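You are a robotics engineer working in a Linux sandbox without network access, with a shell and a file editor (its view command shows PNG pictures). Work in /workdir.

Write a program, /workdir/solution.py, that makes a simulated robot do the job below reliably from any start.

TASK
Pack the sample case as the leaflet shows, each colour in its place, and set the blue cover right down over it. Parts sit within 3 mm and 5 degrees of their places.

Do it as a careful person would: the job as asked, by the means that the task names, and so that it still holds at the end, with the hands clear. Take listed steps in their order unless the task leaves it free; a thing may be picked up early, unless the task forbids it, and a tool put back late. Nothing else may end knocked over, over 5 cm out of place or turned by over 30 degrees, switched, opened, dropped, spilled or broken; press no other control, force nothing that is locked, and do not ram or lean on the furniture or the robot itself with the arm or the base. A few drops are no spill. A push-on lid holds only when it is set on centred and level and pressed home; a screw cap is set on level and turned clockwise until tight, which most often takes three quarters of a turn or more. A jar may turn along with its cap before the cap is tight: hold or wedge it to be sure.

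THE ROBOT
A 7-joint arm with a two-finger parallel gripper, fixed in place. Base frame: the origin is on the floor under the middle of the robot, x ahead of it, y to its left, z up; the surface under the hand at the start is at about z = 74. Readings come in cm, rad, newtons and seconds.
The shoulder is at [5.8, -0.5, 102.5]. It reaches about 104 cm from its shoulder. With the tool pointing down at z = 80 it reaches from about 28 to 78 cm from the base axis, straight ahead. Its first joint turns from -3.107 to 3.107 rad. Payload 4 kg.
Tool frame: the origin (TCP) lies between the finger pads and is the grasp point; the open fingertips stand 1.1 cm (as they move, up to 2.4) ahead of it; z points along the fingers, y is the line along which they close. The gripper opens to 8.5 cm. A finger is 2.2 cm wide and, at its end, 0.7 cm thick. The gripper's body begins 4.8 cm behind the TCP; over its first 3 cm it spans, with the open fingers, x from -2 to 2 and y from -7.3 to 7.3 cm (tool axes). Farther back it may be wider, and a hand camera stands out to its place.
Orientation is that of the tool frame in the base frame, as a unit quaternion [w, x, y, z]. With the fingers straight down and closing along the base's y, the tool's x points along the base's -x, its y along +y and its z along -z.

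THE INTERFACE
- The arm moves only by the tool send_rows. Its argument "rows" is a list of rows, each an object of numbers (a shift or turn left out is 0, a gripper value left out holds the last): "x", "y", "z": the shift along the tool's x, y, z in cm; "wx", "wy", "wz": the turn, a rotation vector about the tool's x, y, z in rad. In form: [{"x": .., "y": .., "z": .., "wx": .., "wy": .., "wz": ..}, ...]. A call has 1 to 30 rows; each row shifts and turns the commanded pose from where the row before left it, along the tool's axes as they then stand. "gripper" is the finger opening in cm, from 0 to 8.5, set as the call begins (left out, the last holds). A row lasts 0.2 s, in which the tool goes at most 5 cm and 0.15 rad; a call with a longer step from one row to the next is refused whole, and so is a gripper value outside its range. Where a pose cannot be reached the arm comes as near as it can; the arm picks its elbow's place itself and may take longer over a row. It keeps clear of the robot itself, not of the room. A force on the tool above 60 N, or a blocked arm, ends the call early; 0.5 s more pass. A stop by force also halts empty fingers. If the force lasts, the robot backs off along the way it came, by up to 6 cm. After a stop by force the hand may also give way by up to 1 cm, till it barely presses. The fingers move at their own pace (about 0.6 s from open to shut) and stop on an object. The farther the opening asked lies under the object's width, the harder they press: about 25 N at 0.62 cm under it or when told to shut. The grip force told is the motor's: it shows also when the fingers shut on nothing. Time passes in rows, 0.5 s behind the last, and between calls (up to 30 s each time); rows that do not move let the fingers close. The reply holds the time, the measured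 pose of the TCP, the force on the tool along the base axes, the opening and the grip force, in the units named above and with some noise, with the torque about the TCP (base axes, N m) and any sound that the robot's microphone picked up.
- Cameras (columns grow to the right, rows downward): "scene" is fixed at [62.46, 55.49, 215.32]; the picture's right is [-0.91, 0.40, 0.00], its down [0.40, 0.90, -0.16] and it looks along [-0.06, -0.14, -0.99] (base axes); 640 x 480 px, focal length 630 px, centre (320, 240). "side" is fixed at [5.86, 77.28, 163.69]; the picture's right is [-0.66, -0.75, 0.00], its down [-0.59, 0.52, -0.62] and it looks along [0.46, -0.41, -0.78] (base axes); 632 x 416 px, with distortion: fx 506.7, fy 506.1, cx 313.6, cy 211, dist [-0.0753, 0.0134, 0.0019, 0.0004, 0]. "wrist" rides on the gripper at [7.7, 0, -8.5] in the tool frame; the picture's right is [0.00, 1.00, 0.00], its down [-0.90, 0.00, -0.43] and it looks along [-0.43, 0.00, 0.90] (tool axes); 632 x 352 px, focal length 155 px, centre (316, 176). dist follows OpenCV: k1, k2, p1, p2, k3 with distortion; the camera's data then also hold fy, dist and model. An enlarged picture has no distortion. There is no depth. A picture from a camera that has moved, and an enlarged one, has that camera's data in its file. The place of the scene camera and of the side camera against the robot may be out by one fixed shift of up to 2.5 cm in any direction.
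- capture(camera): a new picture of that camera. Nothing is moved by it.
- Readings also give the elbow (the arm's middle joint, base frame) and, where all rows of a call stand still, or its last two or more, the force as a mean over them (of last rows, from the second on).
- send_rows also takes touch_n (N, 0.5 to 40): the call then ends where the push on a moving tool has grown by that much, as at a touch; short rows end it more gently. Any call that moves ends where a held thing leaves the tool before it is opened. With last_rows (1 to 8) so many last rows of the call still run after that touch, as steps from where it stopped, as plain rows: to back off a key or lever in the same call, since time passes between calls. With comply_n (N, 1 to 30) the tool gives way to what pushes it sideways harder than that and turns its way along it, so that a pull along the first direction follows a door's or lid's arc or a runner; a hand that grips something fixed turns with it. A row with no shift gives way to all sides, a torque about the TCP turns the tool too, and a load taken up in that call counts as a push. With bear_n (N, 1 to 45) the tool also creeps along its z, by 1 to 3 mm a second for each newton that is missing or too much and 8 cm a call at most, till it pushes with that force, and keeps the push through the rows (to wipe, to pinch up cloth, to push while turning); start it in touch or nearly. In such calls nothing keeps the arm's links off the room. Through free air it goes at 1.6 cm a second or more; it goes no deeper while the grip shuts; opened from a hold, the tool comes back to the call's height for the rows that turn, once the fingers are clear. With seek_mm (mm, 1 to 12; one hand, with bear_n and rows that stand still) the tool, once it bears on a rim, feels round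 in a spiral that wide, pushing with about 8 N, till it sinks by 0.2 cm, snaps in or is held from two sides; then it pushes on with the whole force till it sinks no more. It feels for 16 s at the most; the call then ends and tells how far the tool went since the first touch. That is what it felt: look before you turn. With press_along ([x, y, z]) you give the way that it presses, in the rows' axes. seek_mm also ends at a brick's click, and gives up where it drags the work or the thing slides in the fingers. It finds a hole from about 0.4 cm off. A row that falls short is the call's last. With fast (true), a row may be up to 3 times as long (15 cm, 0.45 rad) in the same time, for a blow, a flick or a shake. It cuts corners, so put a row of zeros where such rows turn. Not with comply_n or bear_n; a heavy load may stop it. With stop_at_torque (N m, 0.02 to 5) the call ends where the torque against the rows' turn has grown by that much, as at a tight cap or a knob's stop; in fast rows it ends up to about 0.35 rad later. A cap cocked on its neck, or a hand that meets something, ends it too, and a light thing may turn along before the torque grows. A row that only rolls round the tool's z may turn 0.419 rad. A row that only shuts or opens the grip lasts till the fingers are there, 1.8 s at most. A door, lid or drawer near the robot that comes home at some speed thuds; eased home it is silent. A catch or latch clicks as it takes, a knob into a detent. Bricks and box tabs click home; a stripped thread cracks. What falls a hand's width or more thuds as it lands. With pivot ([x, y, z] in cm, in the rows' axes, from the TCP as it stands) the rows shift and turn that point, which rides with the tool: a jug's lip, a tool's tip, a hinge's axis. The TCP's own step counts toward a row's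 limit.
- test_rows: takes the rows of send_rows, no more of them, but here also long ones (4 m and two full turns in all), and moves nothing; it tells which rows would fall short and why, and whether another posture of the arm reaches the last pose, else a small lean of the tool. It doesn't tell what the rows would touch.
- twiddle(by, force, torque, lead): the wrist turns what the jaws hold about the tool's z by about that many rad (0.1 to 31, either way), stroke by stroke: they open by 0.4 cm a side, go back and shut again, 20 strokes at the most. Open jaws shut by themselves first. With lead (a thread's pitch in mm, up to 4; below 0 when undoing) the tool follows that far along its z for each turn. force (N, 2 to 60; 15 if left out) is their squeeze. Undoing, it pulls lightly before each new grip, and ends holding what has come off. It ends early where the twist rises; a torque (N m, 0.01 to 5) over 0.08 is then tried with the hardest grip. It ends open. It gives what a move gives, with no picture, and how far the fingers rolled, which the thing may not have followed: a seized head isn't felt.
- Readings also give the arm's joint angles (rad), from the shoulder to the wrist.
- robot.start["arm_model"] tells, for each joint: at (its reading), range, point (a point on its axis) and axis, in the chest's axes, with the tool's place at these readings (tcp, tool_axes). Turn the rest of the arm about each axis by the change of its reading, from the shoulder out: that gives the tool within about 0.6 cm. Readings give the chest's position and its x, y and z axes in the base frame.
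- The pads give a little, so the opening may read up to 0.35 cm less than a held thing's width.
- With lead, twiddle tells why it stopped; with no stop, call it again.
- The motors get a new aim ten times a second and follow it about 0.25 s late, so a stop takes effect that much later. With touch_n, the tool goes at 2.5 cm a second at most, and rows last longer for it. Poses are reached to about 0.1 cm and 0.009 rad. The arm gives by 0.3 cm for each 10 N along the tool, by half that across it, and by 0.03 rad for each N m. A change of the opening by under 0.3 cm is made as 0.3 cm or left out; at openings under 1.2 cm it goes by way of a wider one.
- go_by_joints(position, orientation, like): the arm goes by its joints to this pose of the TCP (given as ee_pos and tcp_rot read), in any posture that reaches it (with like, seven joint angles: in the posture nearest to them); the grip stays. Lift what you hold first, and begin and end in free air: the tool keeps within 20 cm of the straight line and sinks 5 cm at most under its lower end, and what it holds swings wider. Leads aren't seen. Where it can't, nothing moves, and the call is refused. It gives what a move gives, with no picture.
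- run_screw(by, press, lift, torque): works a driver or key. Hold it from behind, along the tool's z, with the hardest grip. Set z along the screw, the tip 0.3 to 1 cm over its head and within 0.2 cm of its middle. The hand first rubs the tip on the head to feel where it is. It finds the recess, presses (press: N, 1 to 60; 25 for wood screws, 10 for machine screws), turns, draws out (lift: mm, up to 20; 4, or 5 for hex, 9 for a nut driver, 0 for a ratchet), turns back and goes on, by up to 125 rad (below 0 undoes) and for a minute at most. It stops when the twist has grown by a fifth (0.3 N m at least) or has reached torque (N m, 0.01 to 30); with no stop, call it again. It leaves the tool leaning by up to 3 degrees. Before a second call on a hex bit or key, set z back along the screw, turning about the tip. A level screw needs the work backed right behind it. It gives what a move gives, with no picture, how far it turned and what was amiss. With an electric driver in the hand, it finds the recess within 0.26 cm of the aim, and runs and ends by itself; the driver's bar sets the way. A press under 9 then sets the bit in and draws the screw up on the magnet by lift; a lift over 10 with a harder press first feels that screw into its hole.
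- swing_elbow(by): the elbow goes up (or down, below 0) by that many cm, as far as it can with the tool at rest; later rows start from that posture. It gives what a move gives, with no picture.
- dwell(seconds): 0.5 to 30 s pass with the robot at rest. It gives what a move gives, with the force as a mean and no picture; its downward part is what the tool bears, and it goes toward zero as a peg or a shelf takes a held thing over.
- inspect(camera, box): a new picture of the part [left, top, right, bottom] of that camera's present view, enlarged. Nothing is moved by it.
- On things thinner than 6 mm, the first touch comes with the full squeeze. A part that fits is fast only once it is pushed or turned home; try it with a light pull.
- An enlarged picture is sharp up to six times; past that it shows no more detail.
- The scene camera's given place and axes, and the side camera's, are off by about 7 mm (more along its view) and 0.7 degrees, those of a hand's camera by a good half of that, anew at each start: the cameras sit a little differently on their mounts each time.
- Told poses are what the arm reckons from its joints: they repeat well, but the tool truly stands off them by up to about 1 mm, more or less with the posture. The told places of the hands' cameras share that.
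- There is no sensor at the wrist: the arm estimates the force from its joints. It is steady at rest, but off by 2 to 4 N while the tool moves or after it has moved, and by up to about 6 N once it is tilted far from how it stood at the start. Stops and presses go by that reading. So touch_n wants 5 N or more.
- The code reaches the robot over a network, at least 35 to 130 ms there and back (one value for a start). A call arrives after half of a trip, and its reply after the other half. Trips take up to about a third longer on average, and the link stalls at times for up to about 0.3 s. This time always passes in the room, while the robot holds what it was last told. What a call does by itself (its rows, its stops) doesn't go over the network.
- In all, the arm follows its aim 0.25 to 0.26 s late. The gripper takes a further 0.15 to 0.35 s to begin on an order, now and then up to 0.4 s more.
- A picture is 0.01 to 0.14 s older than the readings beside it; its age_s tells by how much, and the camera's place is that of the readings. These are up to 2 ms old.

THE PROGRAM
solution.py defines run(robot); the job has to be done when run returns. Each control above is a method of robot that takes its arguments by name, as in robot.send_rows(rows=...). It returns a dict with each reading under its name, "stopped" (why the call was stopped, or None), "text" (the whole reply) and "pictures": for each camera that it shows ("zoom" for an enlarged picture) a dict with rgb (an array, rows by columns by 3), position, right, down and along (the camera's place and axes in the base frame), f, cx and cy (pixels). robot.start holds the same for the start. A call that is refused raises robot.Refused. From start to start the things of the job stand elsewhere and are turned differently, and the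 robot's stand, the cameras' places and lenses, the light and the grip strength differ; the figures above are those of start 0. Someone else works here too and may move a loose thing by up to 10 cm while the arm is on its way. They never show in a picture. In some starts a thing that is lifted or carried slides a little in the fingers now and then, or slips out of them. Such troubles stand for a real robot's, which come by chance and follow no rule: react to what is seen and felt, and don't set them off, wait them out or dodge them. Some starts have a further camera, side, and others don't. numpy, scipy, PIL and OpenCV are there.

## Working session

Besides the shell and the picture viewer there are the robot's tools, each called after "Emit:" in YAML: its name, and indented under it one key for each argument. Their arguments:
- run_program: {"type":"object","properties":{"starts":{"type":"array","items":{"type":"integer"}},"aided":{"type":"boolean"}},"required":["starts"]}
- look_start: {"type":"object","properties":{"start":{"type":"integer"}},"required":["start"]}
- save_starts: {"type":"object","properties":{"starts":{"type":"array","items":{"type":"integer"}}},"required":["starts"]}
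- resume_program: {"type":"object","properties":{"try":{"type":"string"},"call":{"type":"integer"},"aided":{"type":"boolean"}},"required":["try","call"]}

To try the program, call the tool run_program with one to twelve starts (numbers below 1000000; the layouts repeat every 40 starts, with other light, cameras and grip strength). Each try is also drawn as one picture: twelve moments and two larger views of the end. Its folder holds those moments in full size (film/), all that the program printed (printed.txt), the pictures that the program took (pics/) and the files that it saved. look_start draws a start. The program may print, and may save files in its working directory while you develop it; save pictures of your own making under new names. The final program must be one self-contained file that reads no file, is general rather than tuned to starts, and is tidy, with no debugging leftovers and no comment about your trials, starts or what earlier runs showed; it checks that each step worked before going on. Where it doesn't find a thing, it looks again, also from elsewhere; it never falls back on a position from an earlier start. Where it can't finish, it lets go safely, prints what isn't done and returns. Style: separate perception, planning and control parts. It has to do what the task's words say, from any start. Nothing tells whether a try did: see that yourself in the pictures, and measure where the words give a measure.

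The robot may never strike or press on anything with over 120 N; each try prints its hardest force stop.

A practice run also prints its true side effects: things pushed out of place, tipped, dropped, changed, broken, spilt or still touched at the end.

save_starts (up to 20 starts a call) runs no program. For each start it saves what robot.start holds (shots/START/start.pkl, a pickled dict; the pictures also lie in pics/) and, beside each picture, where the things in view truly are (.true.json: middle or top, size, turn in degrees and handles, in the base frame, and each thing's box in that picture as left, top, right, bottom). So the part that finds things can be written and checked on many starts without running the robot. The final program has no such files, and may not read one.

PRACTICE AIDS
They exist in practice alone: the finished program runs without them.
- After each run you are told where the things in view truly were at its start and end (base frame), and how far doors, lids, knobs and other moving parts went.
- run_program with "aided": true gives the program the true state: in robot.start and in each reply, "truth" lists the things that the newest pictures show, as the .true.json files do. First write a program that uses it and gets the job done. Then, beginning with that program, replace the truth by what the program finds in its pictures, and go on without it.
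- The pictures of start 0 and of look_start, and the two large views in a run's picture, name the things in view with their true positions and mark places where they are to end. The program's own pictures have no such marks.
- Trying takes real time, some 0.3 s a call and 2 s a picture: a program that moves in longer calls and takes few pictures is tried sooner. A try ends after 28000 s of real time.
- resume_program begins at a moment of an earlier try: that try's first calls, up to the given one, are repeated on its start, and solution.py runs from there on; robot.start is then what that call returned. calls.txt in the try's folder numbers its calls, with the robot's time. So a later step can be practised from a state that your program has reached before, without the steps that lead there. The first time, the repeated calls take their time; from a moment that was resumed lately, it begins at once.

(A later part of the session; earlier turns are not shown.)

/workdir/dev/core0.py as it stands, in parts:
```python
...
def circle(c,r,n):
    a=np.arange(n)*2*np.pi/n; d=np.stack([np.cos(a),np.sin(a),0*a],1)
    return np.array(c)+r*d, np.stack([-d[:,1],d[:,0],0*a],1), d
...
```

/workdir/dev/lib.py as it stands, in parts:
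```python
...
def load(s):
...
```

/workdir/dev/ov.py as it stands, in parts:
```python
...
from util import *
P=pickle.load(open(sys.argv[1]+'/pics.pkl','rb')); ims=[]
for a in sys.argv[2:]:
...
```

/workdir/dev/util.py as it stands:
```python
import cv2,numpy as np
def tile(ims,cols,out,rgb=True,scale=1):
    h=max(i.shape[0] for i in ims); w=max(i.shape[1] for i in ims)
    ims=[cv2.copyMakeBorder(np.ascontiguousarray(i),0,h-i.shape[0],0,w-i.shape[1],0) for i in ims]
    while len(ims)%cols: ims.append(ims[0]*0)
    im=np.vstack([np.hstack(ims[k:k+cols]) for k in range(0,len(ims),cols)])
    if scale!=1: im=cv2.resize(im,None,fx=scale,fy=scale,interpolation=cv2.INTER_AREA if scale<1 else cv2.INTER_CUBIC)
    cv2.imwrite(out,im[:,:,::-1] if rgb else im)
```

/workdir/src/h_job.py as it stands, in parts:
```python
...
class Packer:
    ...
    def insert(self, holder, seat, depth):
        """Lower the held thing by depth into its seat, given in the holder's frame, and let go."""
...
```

View /workdir/dev/out/a.png

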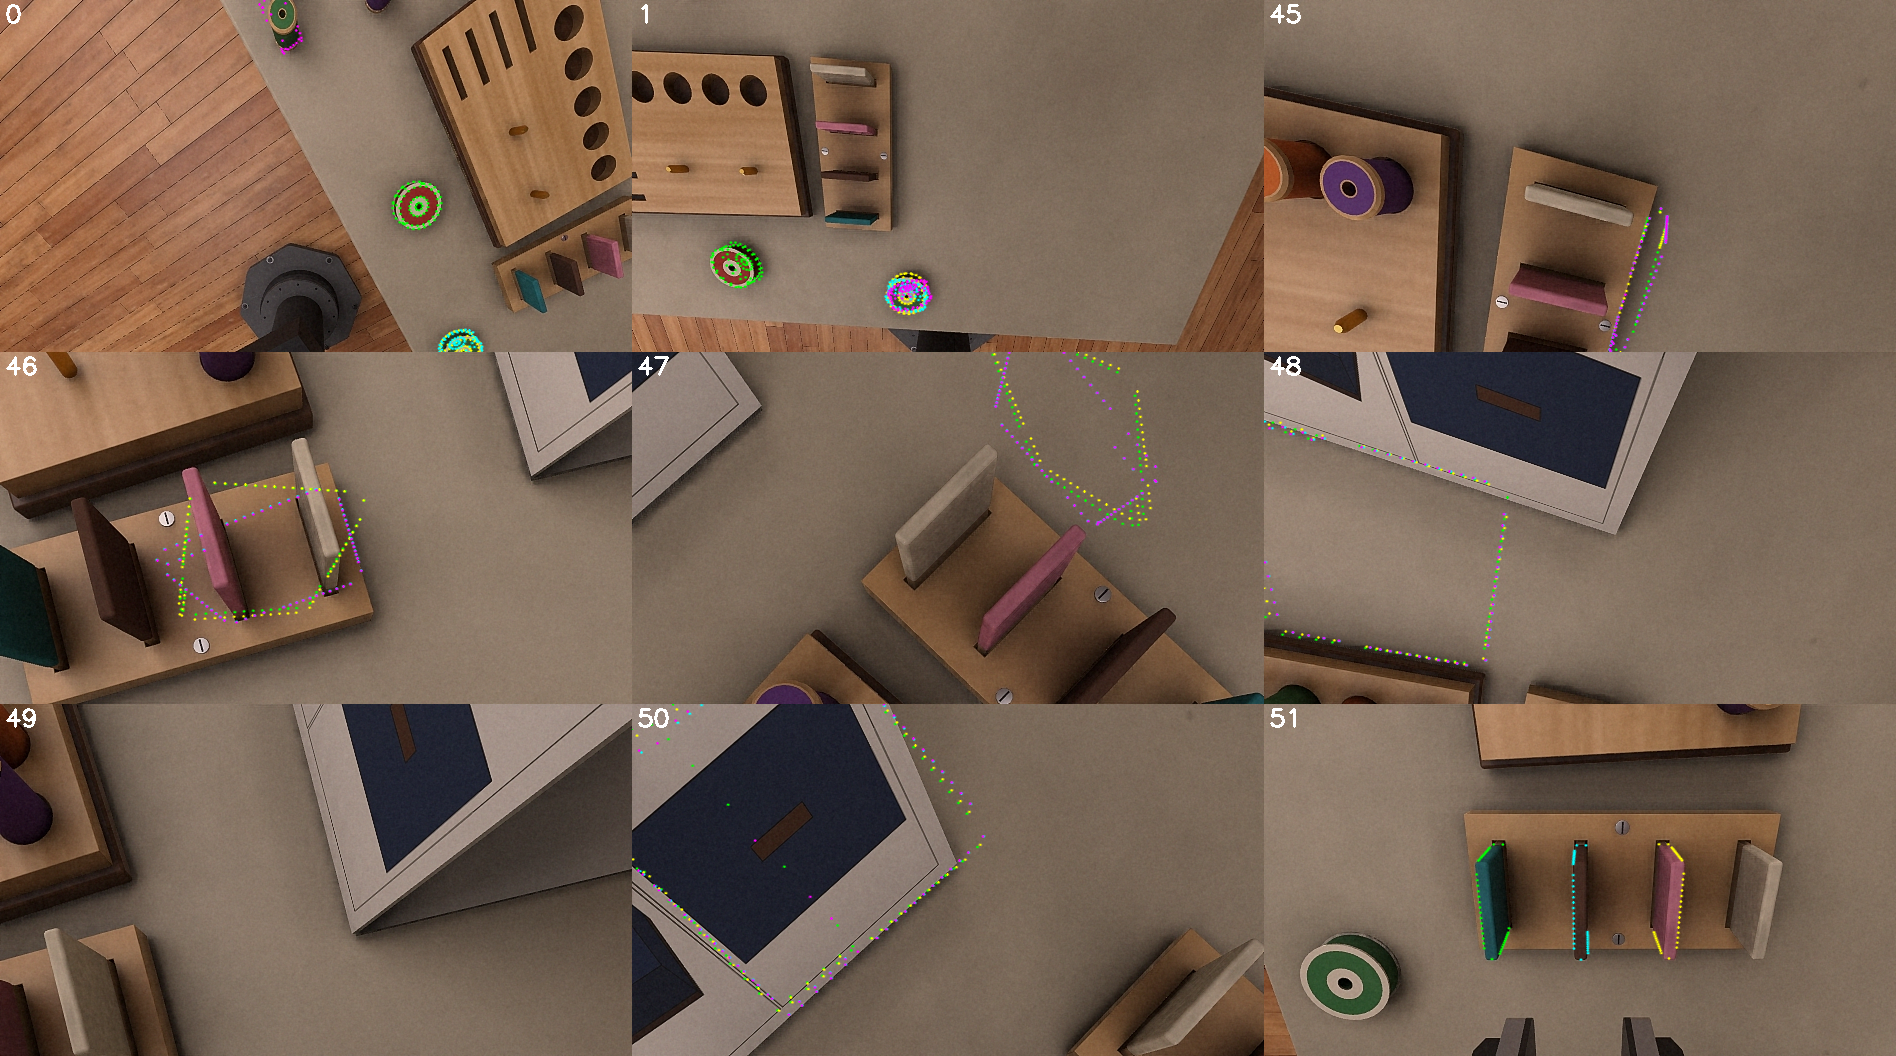

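```bash
cd /workdir && sed -n 226,236p runs/016_start1/trace.txt | cut -c1-200; sed -n 440,448p runs/016_start1/trace.txt | cut -c1-200; sed -n 549,566p runs/016_start0/trace.txt | cut -c1-200; grep -n "seek_mm" runs/016_start*/trace.txt | cut -c1-40,95-330 | head -20
```

```text
    #163 t271.7 rows 10  at [43.58 23.63 89.74] err [-0.077  0.069  0.017  0.002  0.004 -0.002] F [ 1.1  1.5 -1.7] w 2.58 
  picture 40 zoom 1.5
  in_hand purple bobbin sup 0.86 view 0.79 col 0.92 [-0.002  0.038 -0.001  0.002 -0.    -0.   ] truth-err [-0.18  -0.121 -0.082] tilt 0 0.0s
  confirm case sup 0.84 view 0.79 col 0.77 [ 0.037  0.011  0.016  0.    -0.     0.   ] truth-err [-0.073 -0.092 -0.04 ] tilt 0
    #166 t273.1 rows 2  at [43.55 23.63 89.75] err [-0.067  0.053  0.029 -0.     0.005  0.001] F [ 1.1  1.4 -1.8] w 2.58 
    #167 t276.9 rows 16 {'touch_n': 12} at [43.62 23.55 82.13] err [ 0.003 -0.027 -0.061  0.001 -0.003  0.002] F [-1.   0.2  1.2] w 2.58 
  picture 41 zoom 3.7
  in_hand purple bobbin sup 0.94 view 0.80 col 0.86 [ 0.018 -0.024 -0.001 -0.    -0.002  0.   ] truth-err [-0.197 -0.076 -0.087] tilt 0 0.0s
  confirm case FAIL sup 0.84 view 0.17 col 0.70 truth-err [-0.073 -0.092 -0.04 ] tilt 0
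TROUBLE the case is not under the purple bobbin
_RECOVER
  picture 72 zoom 1.6
  in_hand green reel sup 0.85 view 0.95 col 0.94 [ 0.003  0.008 -0.002  0.001 -0.     0.   ] truth-err [-0.068 -0.03   0.022] tilt 0 0.0s
  confirm case sup 0.73 view 0.72 col 0.88 [-0.005 -0.018 -0.015 -0.    -0.     0.002] truth-err [-0.068 -0.122 -0.018] tilt 0
    #313 t550.8 rows 2  at [54.62 27.94 87.09] err [-0.009 -0.026  0.002 -0.001 -0.001 -0.001] F [ 1.9  0.9 -0.6] w 5.41 
    #314 t553.6 rows 11 {'touch_n': 12} at [54.62 27.92 81.86] err [-0.009 -0.046 -0.11  -0.001 -0.001 -0.001] F [0.8 0.2 0.2] w 5.41 
  picture 73 zoom 3.8
  in_hand green reel sup 0.92 view 0.90 col 0.93 [-0.003 -0.001  0.002 -0.    -0.     0.   ] truth-err [-0.064 -0.123  0.044] tilt 0 0.0s
  confirm case FAIL sup 0.92 view 0.07 col 0.58 truth-err [-0.068 -0.122 -0.018] tilt 0
TROUBLE the case is not under the green reel
    #390 t639.3 rows 7  at [50.74 24.51 87.21] err [-0.007  0.025  0.027 -0.001  0.001 -0.001] F [-1.7  0.4 -0.5] w 5.36 
SET_DOWN
    #392 t642.4 rows 12  at [34.27 48.31 87.18] err [-0.082 -0.028  0.007  0.    -0.005 -0.002] F [ 0.1  1.3 -1.3] w 5.36 
  picture 87 zoom 5.4
  in_hand green reel sup 0.90 view 0.83 col 0.95 [ 0.002 -0.     0.005 -0.    -0.001 -0.   ] truth-err [-0.14  -0.128 -0.011] tilt 0 0.0s
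    #394 t645.1 rows 20 {'touch_n': 12} at [34.28 48.29 82.1 ] err [-0.072 -0.05   4.632 -0.003 -0.001  0.004] F [0.3 2.  0.6] w 3.64 stopped in row 11: the held thing left the tool; the commanded pos
LET_GO
    #395 t646.8 rows 1 {'gripper': 6.1} at [34.29 48.29 82.11] err [-0.046 -0.053  0.01  -0.005 -0.002  0.004] F [0.3 1.8 0.6] w 6.15 
    #396 t648.6 rows 6  at [34.24 48.3  85.12] err [-0.096 -0.043  0.012 -0.005 -0.002  0.004] F [-1.3  0.9  0.1] w 6.15 
PLAN green reel cost 0.00 (array([0, -0, 0])) [0.  0.  1.2] w5.4 0.5s
TAKE green reel
    #397 t650.1 rows 1 {'gripper': 7.2} at [34.25 48.3  85.09] err [-0.048 -0.026 -0.023 -0.003 -0.001  0.003] F [-1.4  0.8  0. ] w 7.28 
    #399 t651.2 rows 2  at [34.21 48.23 84.75] err [-0.053 -0.004 -0.055  0.001 -0.006 -0.001] F [-2.1  1.8  0.1] w 7.28 
  picture 88 zoom 1.9
  confirm green reel FAIL sup 0.08 view 1.00 col 0.39 truth-err [-0.132 -0.27   5.7  ] tilt 0
  search green reel sup 0.80 view 1.00 col 0.95 truth-err [-0.107 -0.14   0.074] tilt 0 0.1s
TROUBLE the green reel has moved
_RECOVER
runs/016_start0/trace.txt:80:    #60 t12[-0.007715557347327377, -0.0019844846772885285, 0.9999682654941534]} at [43.19 34.18 80.33] err [-0.015  0.119 -1.25  -0.002 -0.002 -0.019] F [-1.7 -2.3 10.2] w 2.57 
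runs/016_start0/trace.txt:113:    #84 t1 [-0.008529336871848987, -0.0006254755928302883, 0.9999634289276819]} at [46.92 33.2  80.35] err [-0.042  0.003 -1.24   0.005 -0.004 -0.002] F [ 1.7 -0.9  6.8] w 2.57 
runs/016_start0/trace.txt:274:    #196 t: [-0.004478766142965282, 0.002898908190870005, 0.9999857683912995]} at [43.79 30.46 81.52] err [-0.245  0.063 -1.42   0.001  0.007 -0.001] F [-0.5  0.1  1.2] w 0.65 stopped in row 3: it sank and bears again, or is held from two sides; 
runs/016_start0/trace.txt:340:    #241 t: [-0.004528751919213952, 0.00025485596318067694, 0.9999897126743305]} at [42.36 25.77 81.51] err [-0.297 -0.034 -1.4    0.006  0.009 -0.003] F [ 0.5 -0.2  0.2] w 0.65 stopped in row 3: it sank and bears again, or is held from two sides
runs/016_start0/trace.txt:372:    #264 t: [-0.003697216078225081, 0.0003551741830596981, 0.9999931021984945]} at [41.83 23.24 81.47] err [-0.026 -0.244 -1.35   0.014 -0.006  0.002] F [-1.3  0.8  1.1] w 0.65 stopped in row 3: it sank and bears again, or is held from two sides;
runs/016_start1/trace.txt:205:    #148 t: [0.004889883336743792, -0.0011382257589084915, 0.9999873966621146]} at [47.18 22.47 80.16] err [-0.2   -0.018 -1.33  -0.001 -0.001  0.001] F [-0.3  0.8  0.4] w 2.58 stopped in row 3: it sank and bears again, or is held from two sides;
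runs/016_start1/trace.txt:273:    #197 t: [0.0009596183554379775, 0.008128330383921025, 0.9999665041279039]} at [43.68 23.51 80.22] err [-0.084 -0.023 -1.321 -0.003  0.005 -0.003] F [-0.4 -1.   0.4] w 2.58 stopped in row 3: it sank and bears again, or is held from two sides; 
runs/016_start1/trace.txt:339:    #240 t: [-0.05466899642171437, -0.004467351503475938, 0.9984945385933711]} at [61.94 24.34 82.6 ] err [-0.026 -0.041 -0.11   0.006 -0.016 -0.002] F [0.6 1.2 6.5] w 0.65 
runs/016_start1/trace.txt:379:    #267 t: [0.002355958630685279, -0.0030576214463189253, 0.9999925501772611]} at [62.75 26.62 81.33] err [-0.03   0.121 -1.301  0.001 -0.005 -0.005] F [-4.6 -2.3  8.4] w 0.65 
runs/016_start1/trace.txt:412:    #291 t: [-0.0460417391833005, -0.006505915227272731, 0.998918330655731]} at [63.46 28.76 82.55] err [ 0.019 -0.056 -0.16   0.007 -0.019 -0.008] F [0.9 2.2 5.3] w 0.68 
runs/016_start2/trace.txt:80:    #59 t11[-0.007974664046502628, -0.0038999923528080654, 0.9999605966201827]} at [57.48 42.32 80.31] err [-0.189  0.168 -1.279 -0.006  0.001 -0.002] F [0.  0.3 1.6] w 2.55 stopped in row 3: it sank and bears again, or is held from two sides; 
runs/016_start2/trace.txt:175:    #126 t: [-0.0037656978318242793, 5.066983133948276e-05, 0.9999929084510589]} at [58.21 30.78 80.27] err [ 0.017 -0.197 -1.24   0.011 -0.001 -0.007] F [-0.3 -0.8  2. ] w 2.55 stopped in row 3: it sank and bears again, or is held from two sides
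runs/016_start2/trace.txt:207:    #149 t: [-0.4231319185375628, -0.0046175296405112564, 0.9060563216129226]} at [58.44 26.7  80.09] err [-0.043 -0.033 -1.28   0.001  0.008 -0.001] F [-0.3  0.6  1.3] w 2.55 stopped in row 3: it sank and bears again, or is held from two sides; 
runs/016_start2/trace.txt:239:    #172 t: [-0.008672674530643836, -0.0050859711431754055, 0.9999494575297372]} at [58.57 23.26 80.19] err [-0.079 -0.176 -1.301 -0.003  0.007 -0.004] F [1.7 0.4 1.1] w 2.6 stopped in row 3: it sank and bears again, or is held from two sides; 
```

```bash
cd /workdir && sed -n '/^def candidates/,/^class Scene/p' src/d_scene.py; cat dev/lib.py | head -60; ls dev shots | head -80 | tr '\n' ' '
```

```text
def candidates(view, shape, rest, period, spots, step):
    """Scored poses of a shape that rests somewhere on a grid of spots."""
    resting = shape.moved(rest)
    shade, _, swatch = resting.swatches[0]
    hub = swatch[:, :3].mean(0)
    size = np.linalg.norm(resting.edges[:, :2] - hub[:2], axis=1).max()
    yaws = np.linspace(0, period, max(1, int(period * size / step / 1.6)), endpoint=False)
    frames = [upright((0, 0, 0), yaw) @ pose((-hub[0], -hub[1], 0)) @ rest for yaw in yaws]
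    share = view.sample(view.likeness(shade), view.project(spots + hub[2] * UP))
    share = cv2.GaussianBlur(share, (0, 0), min(0.3 * size, 2.0) / step)
    count, labels = cv2.connectedComponents((share > 0.25).astype(np.uint8))
    patches = sorted(range(1, count), key=lambda label: -share[labels == label].max())
    return [entry for label in patches[:8]
            for entry in hunt(view, shape, frames, spots[labels == label], step, count=2)]


class Scene:
import sys,pickle,glob,json,time; sys.path.insert(0,'/workdir/dev')
from util import *
import os
for _f in sorted(glob.glob('/workdir/src/*.py')): exec(compile(open(_f).read(),_f,'exec'))
np.set_printoptions(precision=3,suppress=True,linewidth=170)
def truth0(s):
    R={}
    for f in glob.glob(f'/workdir/shots/{s}/pics/*.true.json'):
        T=json.load(open(f)); T=T if isinstance(T,list) else T.get('things',T)
        R.update({t['name']:t for t in T})
    return R
def tname(t):
    return {'bobbin':f'{t.colour} silk bobbin','card':f'{t.colour} wool card','reel':f'{t.colour} braid reel','case':'sample case','cover':'case cover','leaflet':'leaflet'}[t.kind]
def img(v): return np.ascontiguousarray((v.colours*255).clip(0,255).astype('u1'))
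def draw(im,v,shape,others=(),col=(0,255,0),k=1):
    p,n,c,seen=v.outline(shape,others)
    for u,ok in zip(v.project(p),seen):
        if abs(u).max()<3000: cv2.circle(im,tuple(int(x) for x in (u*k-.5)*16),12,col if ok else (255,0,255),-1,cv2.LINE_AA,4)
    return im
def tframe(t): return upright([*t['centre'][:2],t['foot_top_z'][0]],np.radians(t['yaw']))
def dimfit(items,build,p0,free,reach=.15,iters=6,pose_free=(0,1,5),verbose=True):
    """items: [(views,frame,others)], build(p)->Shape with stable row order. Fits named dims."""
    p=dict(p0); F=[it[1] for it in items]
    def pts(v,sh):
        points,along,side,rounding,contrast=np.split(sh.edges,[3,6,9,10],axis=1)
        sight=points-v.eye; ac=np.cross(along,sight); span=np.linalg.norm(ac,axis=1,keepdims=True)
        ac=unit(ac)*np.sign((ac*side).sum(1,keepdims=True)); g=np.clip(rounding/span,0,.9)
        return points+rounding*(np.sqrt(1-g*g)*ac-g*unit(sight-(sight*along).sum(1)[:,None]*along))
    for it in range(iters):
        M=[]; sh=build(p); rc=reach*(1-.7*it/iters)
        for k,(V,_,oth) in enumerate(items):
            s=sh.moved(F[k])
            for v in V:
                P,N,C,seen=v.outline(s,[*oth,*v.screens]); seen&=v.frames(P)
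                if seen.sum()<5: continue
                A=pts(v,s); idx=np.array([np.abs(A-q).sum(1).argmin() for q in P[seen]])
                off,ok=find_edges(v,P[seen],N[seen],C[seen],max(2,rc*v.pixels_per_cm(P[seen].mean(0))))
                M.append((k,v,idx[ok],(v.project(P[seen])+off[:,None]*N[seen])[ok],N[seen][ok]))
        n=len(pose_free)
        def fr(z,k): d=np.zeros(6); d[list(pose_free)]=z[len(free)+n*k:len(free)+n*k+n]; return nudged(F[k],d)
        def res(z):
            s=build({**p,**dict(zip(free,z))}); S=[s.moved(fr(z,k)) for k in range(len(F))]
            return np.concatenate([((v.project(pts(v,S[k])[i])-q)*N).sum(1) for k,v,i,q,N in M]+[3*(z[:len(free)]-[p0[f] for f in free]),z[len(free):]])
        r=least_squares(res,np.r_[[p[f] for f in free],np.zeros(n*len(F))],loss='cauchy',f_scale=.6)
        p.update(zip(free,r.x)); F=[fr(r.x,k) for k in range(len(F))]
    if verbose: print({k:round(float(p[k]),3) for k in free},'med px',np.median(abs(r.fun)).round(2),len(r.fun))
    return p,F
def load(s):
    if s==2:
        L=pickle.load(open('/workdir/runs/007_start2/log.pkl','rb')); TR=truth0(2)
        V=[View(l[2]['pictures']['zoom'],opening=l[1]['width']) for l in L[:17]]; C=V[:7]
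    else:
        LOG,TR=pickle.load(open(f'/workdir/runs/009_start{s}/log.pkl','rb'))
        V=C=[View(p,opening=8.5) for t,p in LOG if t in('calib','survey')]
    sc=Scene(); sc.case.frame=tframe(TR['sample case'])
    m,Cf,e=calibrate(C,sc)
    for v in V: v.correct(m)
    for th in sc.things:
        if tname(th) in TR if th.kind not in('rack','leaflet') else 0: th.frame=tframe(TR[tname(th)])
    sc.case.frame=Cf
dev: build.sh collect1.py core0.py e1.py e2.py e3.py e4.py ed.py exp1.py geo0.py geo1.py geo2.py geo3.py geo4.py kin_test.py leaf.py leaflets.pkl lib.py mock.py mockall.sh mont.py out ov.py p1.py show_log.py stat.py stat2.py sum.py t1.py t10.py t11.py t12.py t13.py t2.py t3.py t4.py t5.py t6.py t7.py t8.py t9.py tile.py trace.py util.py x1.py  shots: 0 1 10 11 12 13 14 15 16 17 18 19 2 20 21 22 23 24 25 26 27 28 29 3 30 31 32 33 34 35 36 37 
```

```bash
cd /workdir && sed -n 322,346p runs/016_start1/trace.txt | cut -c1-230; sed -n 398,418p runs/016_start1/trace.txt | cut -c1-230
```

```text
    #227 t373.4 rows 9 {'touch_n': 10} at [65.16  8.45 80.73] err [-0.042 -0.048  0.011  0.003  0.001  0.005] F [ 0.2 -0.1  0.3] w 2.28 
    #228 t374.8 rows 1 {'gripper': 0.0} at [65.15  8.46 80.72] err [-0.035 -0.019 -0.003  0.002  0.001  0.003] F [ 0.1 -0.1  0.3] w 0.65 
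  picture 54 zoom 3.9
  in_hand cream card sup 1.00 view 0.52 col 0.73 [ 0.32   0.026 -0.088  0.001 -0.053 -0.004] truth-err [ 0.002 -0.152 -0.077] tilt 0 0.0s
    #230 t377.6 rows 10  at [65.16  8.52 91.17] err [-0.065  0.021  0.035  0.002  0.001  0.003] F [ 0.4 -0.2 -0.4] w 0.65 
INSERT case
    #232 t382.1 rows 18  at [62.03 24.32 90.96] err [ 0.033 -0.014 -0.049 -0.003 -0.     0.002] F [-0.6  0.  -0.3] w 0.65 
  picture 55 zoom 2.6
  in_hand cream card sup 0.96 view 0.52 col 0.62 [-0.026  0.008 -0.    -0.002  0.    -0.003] truth-err [-0.25  -0.081 -0.039] tilt 3 0.0s
  confirm case sup 0.82 view 0.63 col 0.84 [ 0.006  0.    -0.012  0.     0.     0.002] truth-err [-0.087 -0.128 -0.016] tilt 0
    #235 t383.5 rows 2  at [61.96 24.37 90.99] err [-0.016 -0.007 -0.019 -0.001 -0.    -0.007] F [-0.2 -0.5 -0.8] w 0.65 
    #236 t387.4 rows 16 {'touch_n': 12} at [61.93 24.4  83.42] err [-0.046  0.023 -0.065 -0.001 -0.     0.003] F [ 0.3  0.1 -0.7] w 0.65 
  picture 56 zoom 3.3
  in_hand cream card sup 0.92 view 0.53 col 0.61 [-0.006 -0.007 -0.    -0.003  0.    -0.002] truth-err [-0.202 -0.062 -0.082] tilt 3 0.0s
  confirm case sup 0.88 view 0.40 col 0.85 [-0.016  0.017 -0.001  0.    -0.     0.001] truth-err [-0.076 -0.149 -0.018] tilt 0
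    #238 t388.6 rows 1  at [61.92 24.38 83.26] err [-0.065 -0.002  0.033  0.002 -0.002 -0.003] F [ 0.5 -0.5 -0.8] w 0.65 
    #239 t391.6 rows 20 {'touch_n': 8} at [61.97 24.37 82.71] err [-0.015 -0.012  1.433  0.002 -0.002 -0.003] F [0.5 0.2 0.3] w 0.65 stopped in row 12: the force on the tool changed by as much as was ask
    #240 t408.8 rows 3 {'bear_n': 8, 'seek_mm': 2, 'press_along': [-0.05466899642171437, -0.004467351503475938, 0.9984945385933711]} at [61.94 24.34 82.6 ] err [-0.026 -0.041 -0.11   0.006 -0.016 -0.002] F [0.6 1.2 6.5] w 0.65 
    #241 t410.0 rows 3  at [61.62 24.19 82.93] err [-0.32  -0.15  -0.545 -0.002  0.012 -0.   ] F [ 1.   1.2 -0.7] w 0.65 
  picture 57 zoom 3.3
  in_hand cream card sup 0.95 view 0.63 col 0.67 [-0.327 -0.065  0.051 -0.011  0.11   0.004] truth-err [-0.156 -0.066 -0.03 ] tilt 4 0.0s
  confirm case sup 0.86 view 0.39 col 0.87 [-0.016  0.105  0.007  0.     0.    -0.005] truth-err [-0.089 -0.054 -0.011] tilt 0
    #243 t411.1 rows 1  at [62.35 24.15 83.19] err [ 0.035  0.017 -0.003 -0.004  0.003  0.005] F [-0.7  0.3 -0.9] w 0.65 
    #244 t415.7 rows 20 {'touch_n': 8} at [62.29 24.18 81.5 ] err [-0.025  0.047  0.257 -0.004  0.001  0.004] F [-1.2  0.4  4.8] w 0.65 
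LET_GO
  in_hand pink card sup 0.96 view 0.52 col 0.76 [ 0.226  0.009 -0.094 -0.004 -0.043 -0.004] truth-err [-0.059 -0.2   -0.104] tilt 1 0.0s
    #281 t486.8 rows 10  at [60.75  8.42 91.18] err [-0.003 -0.006  0.045  0.004 -0.     0.   ] F [ 0.6  0.6 -0.9] w 0.65 
INSERT case
    #283 t491.2 rows 18  at [63.47 28.77 91.03] err [ 0.046 -0.045  0.003  0.001 -0.     0.   ] F [ 1.  -0.9 -1.4] w 0.65 
  picture 66 zoom 2.6
  in_hand pink card sup 0.96 view 0.52 col 0.73 [-0.017  0.012  0.    -0.     0.    -0.002] truth-err [-0.241  0.022 -0.069] tilt 2 0.0s
  confirm case sup 0.78 view 0.69 col 0.88 [-0.009 -0.019 -0.006  0.    -0.     0.   ] truth-err [-0.037 -0.012  0.003] tilt 0
    #286 t492.6 rows 2  at [63.45 28.84 91.09] err [ 0.02  -0.007  0.061  0.003 -0.     0.001] F [ 1.  -1.4 -2. ] w 0.65 
    #287 t496.4 rows 16 {'touch_n': 12} at [63.48 28.77 83.5 ] err [ 0.05  -0.077 -0.026  0.002  0.     0.001] F [-0.3  0.3  0.1] w 0.65 
  picture 67 zoom 3.4
  in_hand pink card sup 0.88 view 0.53 col 0.75 [ 0.008 -0.014 -0.    -0.002  0.    -0.001] truth-err [-0.246 -0.044 -0.155] tilt 2 0.0s
  confirm case sup 0.81 view 0.26 col 0.77 [-0.001  0.005  0.002  0.    -0.    -0.001] truth-err [-0.037 -0.017  0.005] tilt 0
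    #289 t497.5 rows 1  at [63.45 28.79 83.25] err [ 0.012 -0.036 -0.023  0.003  0.    -0.   ] F [ 0.5 -0.7  0.9] w 0.65 
    #290 t500.9 rows 20 {'touch_n': 8} at [63.52 28.8  82.71] err [ 0.082 -0.026  1.387  0.003  0.    -0.   ] F [0.3 1.  1.4] w 0.65 stopped in row 13: the force on the tool changed by as much as was ask
    #291 t518.1 rows 3 {'bear_n': 8, 'seek_mm': 2, 'press_along': [-0.0460417391833005, -0.006505915227272731, 0.998918330655731]} at [63.46 28.76 82.55] err [ 0.019 -0.056 -0.16   0.007 -0.019 -0.008] F [0.9 2.2 5.3] w 0.68 
    #292 t519.3 rows 3  at [63.22 28.55 82.9 ] err [-0.24  -0.21  -0.622 -0.003  0.019 -0.   ] F [0. 1. 0.] w 0.65 
  picture 68 zoom 3.3
  in_hand pink card sup 1.00 view 0.52 col 0.74 [-0.475 -0.041  0.182 -0.01   0.097  0.001] truth-err [-0.095 -0.045 -0.043] tilt 4 0.0s
  confirm case sup 0.92 view 0.24 col 0.76 [-0.032  0.177  0.003  0.     0.     0.004] truth-err [-0.056 -0.196  0.008] tilt 0
    #294 t520.4 rows 1  at [63.55 28.74 83.06] err [ 0.025  0.062 -0.059 -0.004 -0.001  0.003] F [ 0.1  0.4 -1.5] w 0.65 
    #295 t525.0 rows 20 {'touch_n': 8} at [63.49 28.7  81.42] err [-0.035  0.022  0.251 -0.003 -0.009  0.003] F [ 1.5 -0.6  3.2] w 0.65 
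```

```bash
cd /workdir && grep -h "in_hand.*card" runs/016_start[01]/trace.txt | cut -c1-150; cat > dev/ovz.py <<'EOF'
# usage: ovz.py rundir n k... : one picture enlarged with chosen fits
import sys,pickle; sys.path.insert(0,'/workdir/dev')
from util import *
P=pickle.load(open(sys.argv[1]+'/pics.pkl','rb')); ims=[]
for a in sys.argv[2:]:
    n,*ks=map(int,a.split(':')); im=cv2.imdecode(P[n]['pic']['rgb'],1); K=3
    F=[P[n]['fits'][k] for k in ks]; print(n,[round(s,2) for _,s in P[n]['fits']])
    U=np.vstack([u.astype(float) for u,_ in F]); c=(U.min(0)+U.max(0))/2; K=float(np.clip(600/((U.max(0)-U.min(0)).max()+30),1,5))
    M=np.array([[K,0,320-K*c[0]+(K-1)/2],[0,K,320-K*c[1]+(K-1)/2]]); im=cv2.warpAffine(im,M,(640,640),flags=cv2.INTER_CUBIC)
    for k,(uv,s) in enumerate(F):
        for u in (uv.astype(float)-c)*K+320:
            cv2.circle(im,tuple(int(x) for x in (u-.5)*16),20,[(0,255,0),(255,0,255),(0,255,255),(255,255,0)][k],-1,cv2.LINE_AA,4)
    cv2.putText(im,str(n),(5,22),0,.8,(255,255,255),2); ims.append(im)
tile(ims,min(3,len(ims)),'/workdir/dev/out/a.png')
EOF
python3 dev/ovz.py runs/016_start1 54:0:1 65:0:1 57:0:1
```

```text
  in_hand brown card sup 0.80 view 0.62 col 0.72 [ 0.03   0.006  0.    -0.003 -0.     0.   ] truth-err [-0.014 -0.101  0.067] tilt 0 0.0s
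  in_hand brown card sup 0.90 view 0.62 col 0.67 [-0.011  0.005 -0.     0.001  0.    -0.   ] truth-err [-0.155 -0.067  0.033] tilt 0 0.0s
  in_hand brown card sup 0.97 view 0.62 col 0.66 [ 0.019  0.016 -0.001  0.005 -0.    -0.   ] truth-err [-0.21  -0.046  0.004] tilt 0 0.0s
  in_hand cream card sup 0.95 view 0.62 col 0.66 [ 0.033  0.043 -0.001  0.007 -0.    -0.001] truth-err [-0.048 -0.101  0.098] tilt 0 0.0s
  in_hand cream card sup 0.97 view 0.62 col 0.45 [-0.005  0.016 -0.     0.002  0.    -0.001] truth-err [-0.193 -0.     0.045] tilt 0 0.0s
  in_hand cream card sup 1.00 view 0.62 col 0.42 [-0.041 -0.032 -0.    -0.005  0.     0.   ] truth-err [-0.152 -0.03   0.066] tilt 0 0.0s
  in_hand teal card sup 0.97 view 0.62 col 0.78 [-0.002  0.005 -0.001  0.001  0.     0.   ] truth-err [-0.127 -0.151  0.068] tilt 0 0.0s
  in_hand teal card sup 0.95 view 0.62 col 0.71 [-0.006  0.008 -0.001 -0.004  0.    -0.001] truth-err [-0.211 -0.069  0.062] tilt 0 0.0s
  in_hand teal card sup 1.00 view 0.62 col 0.75 [ 0.046  0.002 -0.001  0.003 -0.     0.001] truth-err [-0.264 -0.007  0.078] tilt 0 0.0s
  in_hand pink card sup 1.00 view 0.62 col 0.76 [ 0.016  0.003 -0.001  0.001 -0.     0.   ] truth-err [-0.132 -0.146  0.089] tilt 0 0.0s
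  in_hand pink card sup 0.97 view 0.62 col 0.68 [-0.014  0.015 -0.     0.001  0.    -0.001] truth-err [-0.195  0.015 -0.01 ] tilt 0 0.0s
  in_hand pink card sup 1.00 view 0.62 col 0.64 [ 0.03  -0.006 -0.001 -0.001 -0.     0.001] truth-err [-0.255 -0.021  0.047] tilt 0 0.0s
  in_hand brown card sup 0.96 view 0.53 col 0.74 [ 0.057  0.036  0.001 -0.003 -0.    -0.004] truth-err [-0.078 -0.07  -0.01 ] tilt 1 0.0s
  in_hand brown card sup 0.92 view 0.52 col 0.72 [-0.012  0.032  0.     0.004  0.    -0.   ] truth-err [-0.121 -0.092 -0.056] tilt 1 0.0s
  in_hand brown card sup 0.85 view 0.53 col 0.75 [ 0.01  -0.029 -0.    -0.005 -0.     0.   ] truth-err [-0.125 -0.078 -0.016] tilt 0 0.0s
  in_hand cream card sup 1.00 view 0.52 col 0.73 [ 0.32   0.026 -0.088  0.001 -0.053 -0.004] truth-err [ 0.002 -0.152 -0.077] tilt 0 0.0s
  in_hand cream card sup 0.96 view 0.52 col 0.62 [-0.026  0.008 -0.    -0.002  0.    -0.003] truth-err [-0.25  -0.081 -0.039] tilt 3 0.0s
  in_hand cream card sup 0.92 view 0.53 col 0.61 [-0.006 -0.007 -0.    -0.003  0.    -0.002] truth-err [-0.202 -0.062 -0.082] tilt 3 0.0s
  in_hand cream card sup 0.95 view 0.63 col 0.67 [-0.327 -0.065  0.051 -0.011  0.11   0.004] truth-err [-0.156 -0.066 -0.03 ] tilt 4 0.0s
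  in_hand teal card sup 0.96 view 0.53 col 0.78 [ 0.022  0.036  0.001 -0.002  0.    -0.005] truth-err [-0.035 -0.101 -0.009] tilt 1 0.0s
  in_hand teal card sup 0.92 view 0.53 col 0.83 [-0.016  0.012 -0.     0.001  0.    -0.001] truth-err [-0.202 -0.018 -0.04 ] tilt 0 0.0s
  in_hand teal card sup 0.88 view 0.53 col 0.85 [ 0.005 -0.017 -0.    -0.002  0.    -0.001] truth-err [-0.224 -0.037 -0.001] tilt 0 0.0s
  in_hand pink card sup 0.96 view 0.52 col 0.76 [ 0.226  0.009 -0.094 -0.004 -0.043 -0.004] truth-err [-0.059 -0.2   -0.104] tilt 1 0.0s
  in_hand pink card sup 0.96 view 0.52 col 0.73 [-0.017  0.012  0.    -0.     0.    -0.002] truth-err [-0.241  0.022 -0.069] tilt 2 0.0s
  in_hand pink card sup 0.88 view 0.53 col 0.75 [ 0.008 -0.014 -0.    -0.002  0.    -0.001] truth-err [-0.246 -0.044 -0.155] tilt 2 0.0s
  in_hand pink card sup 1.00 view 0.52 col 0.74 [-0.475 -0.041  0.182 -0.01   0.097  0.001] truth-err [-0.095 -0.045 -0.043] tilt 4 0.0s
54 [np.float64(0.88), np.float64(1.0)]
65 [np.float64(0.88), np.float64(0.96)]
57 [np.float64(0.85), np.float64(0.95), np.float64(0.86)]
```

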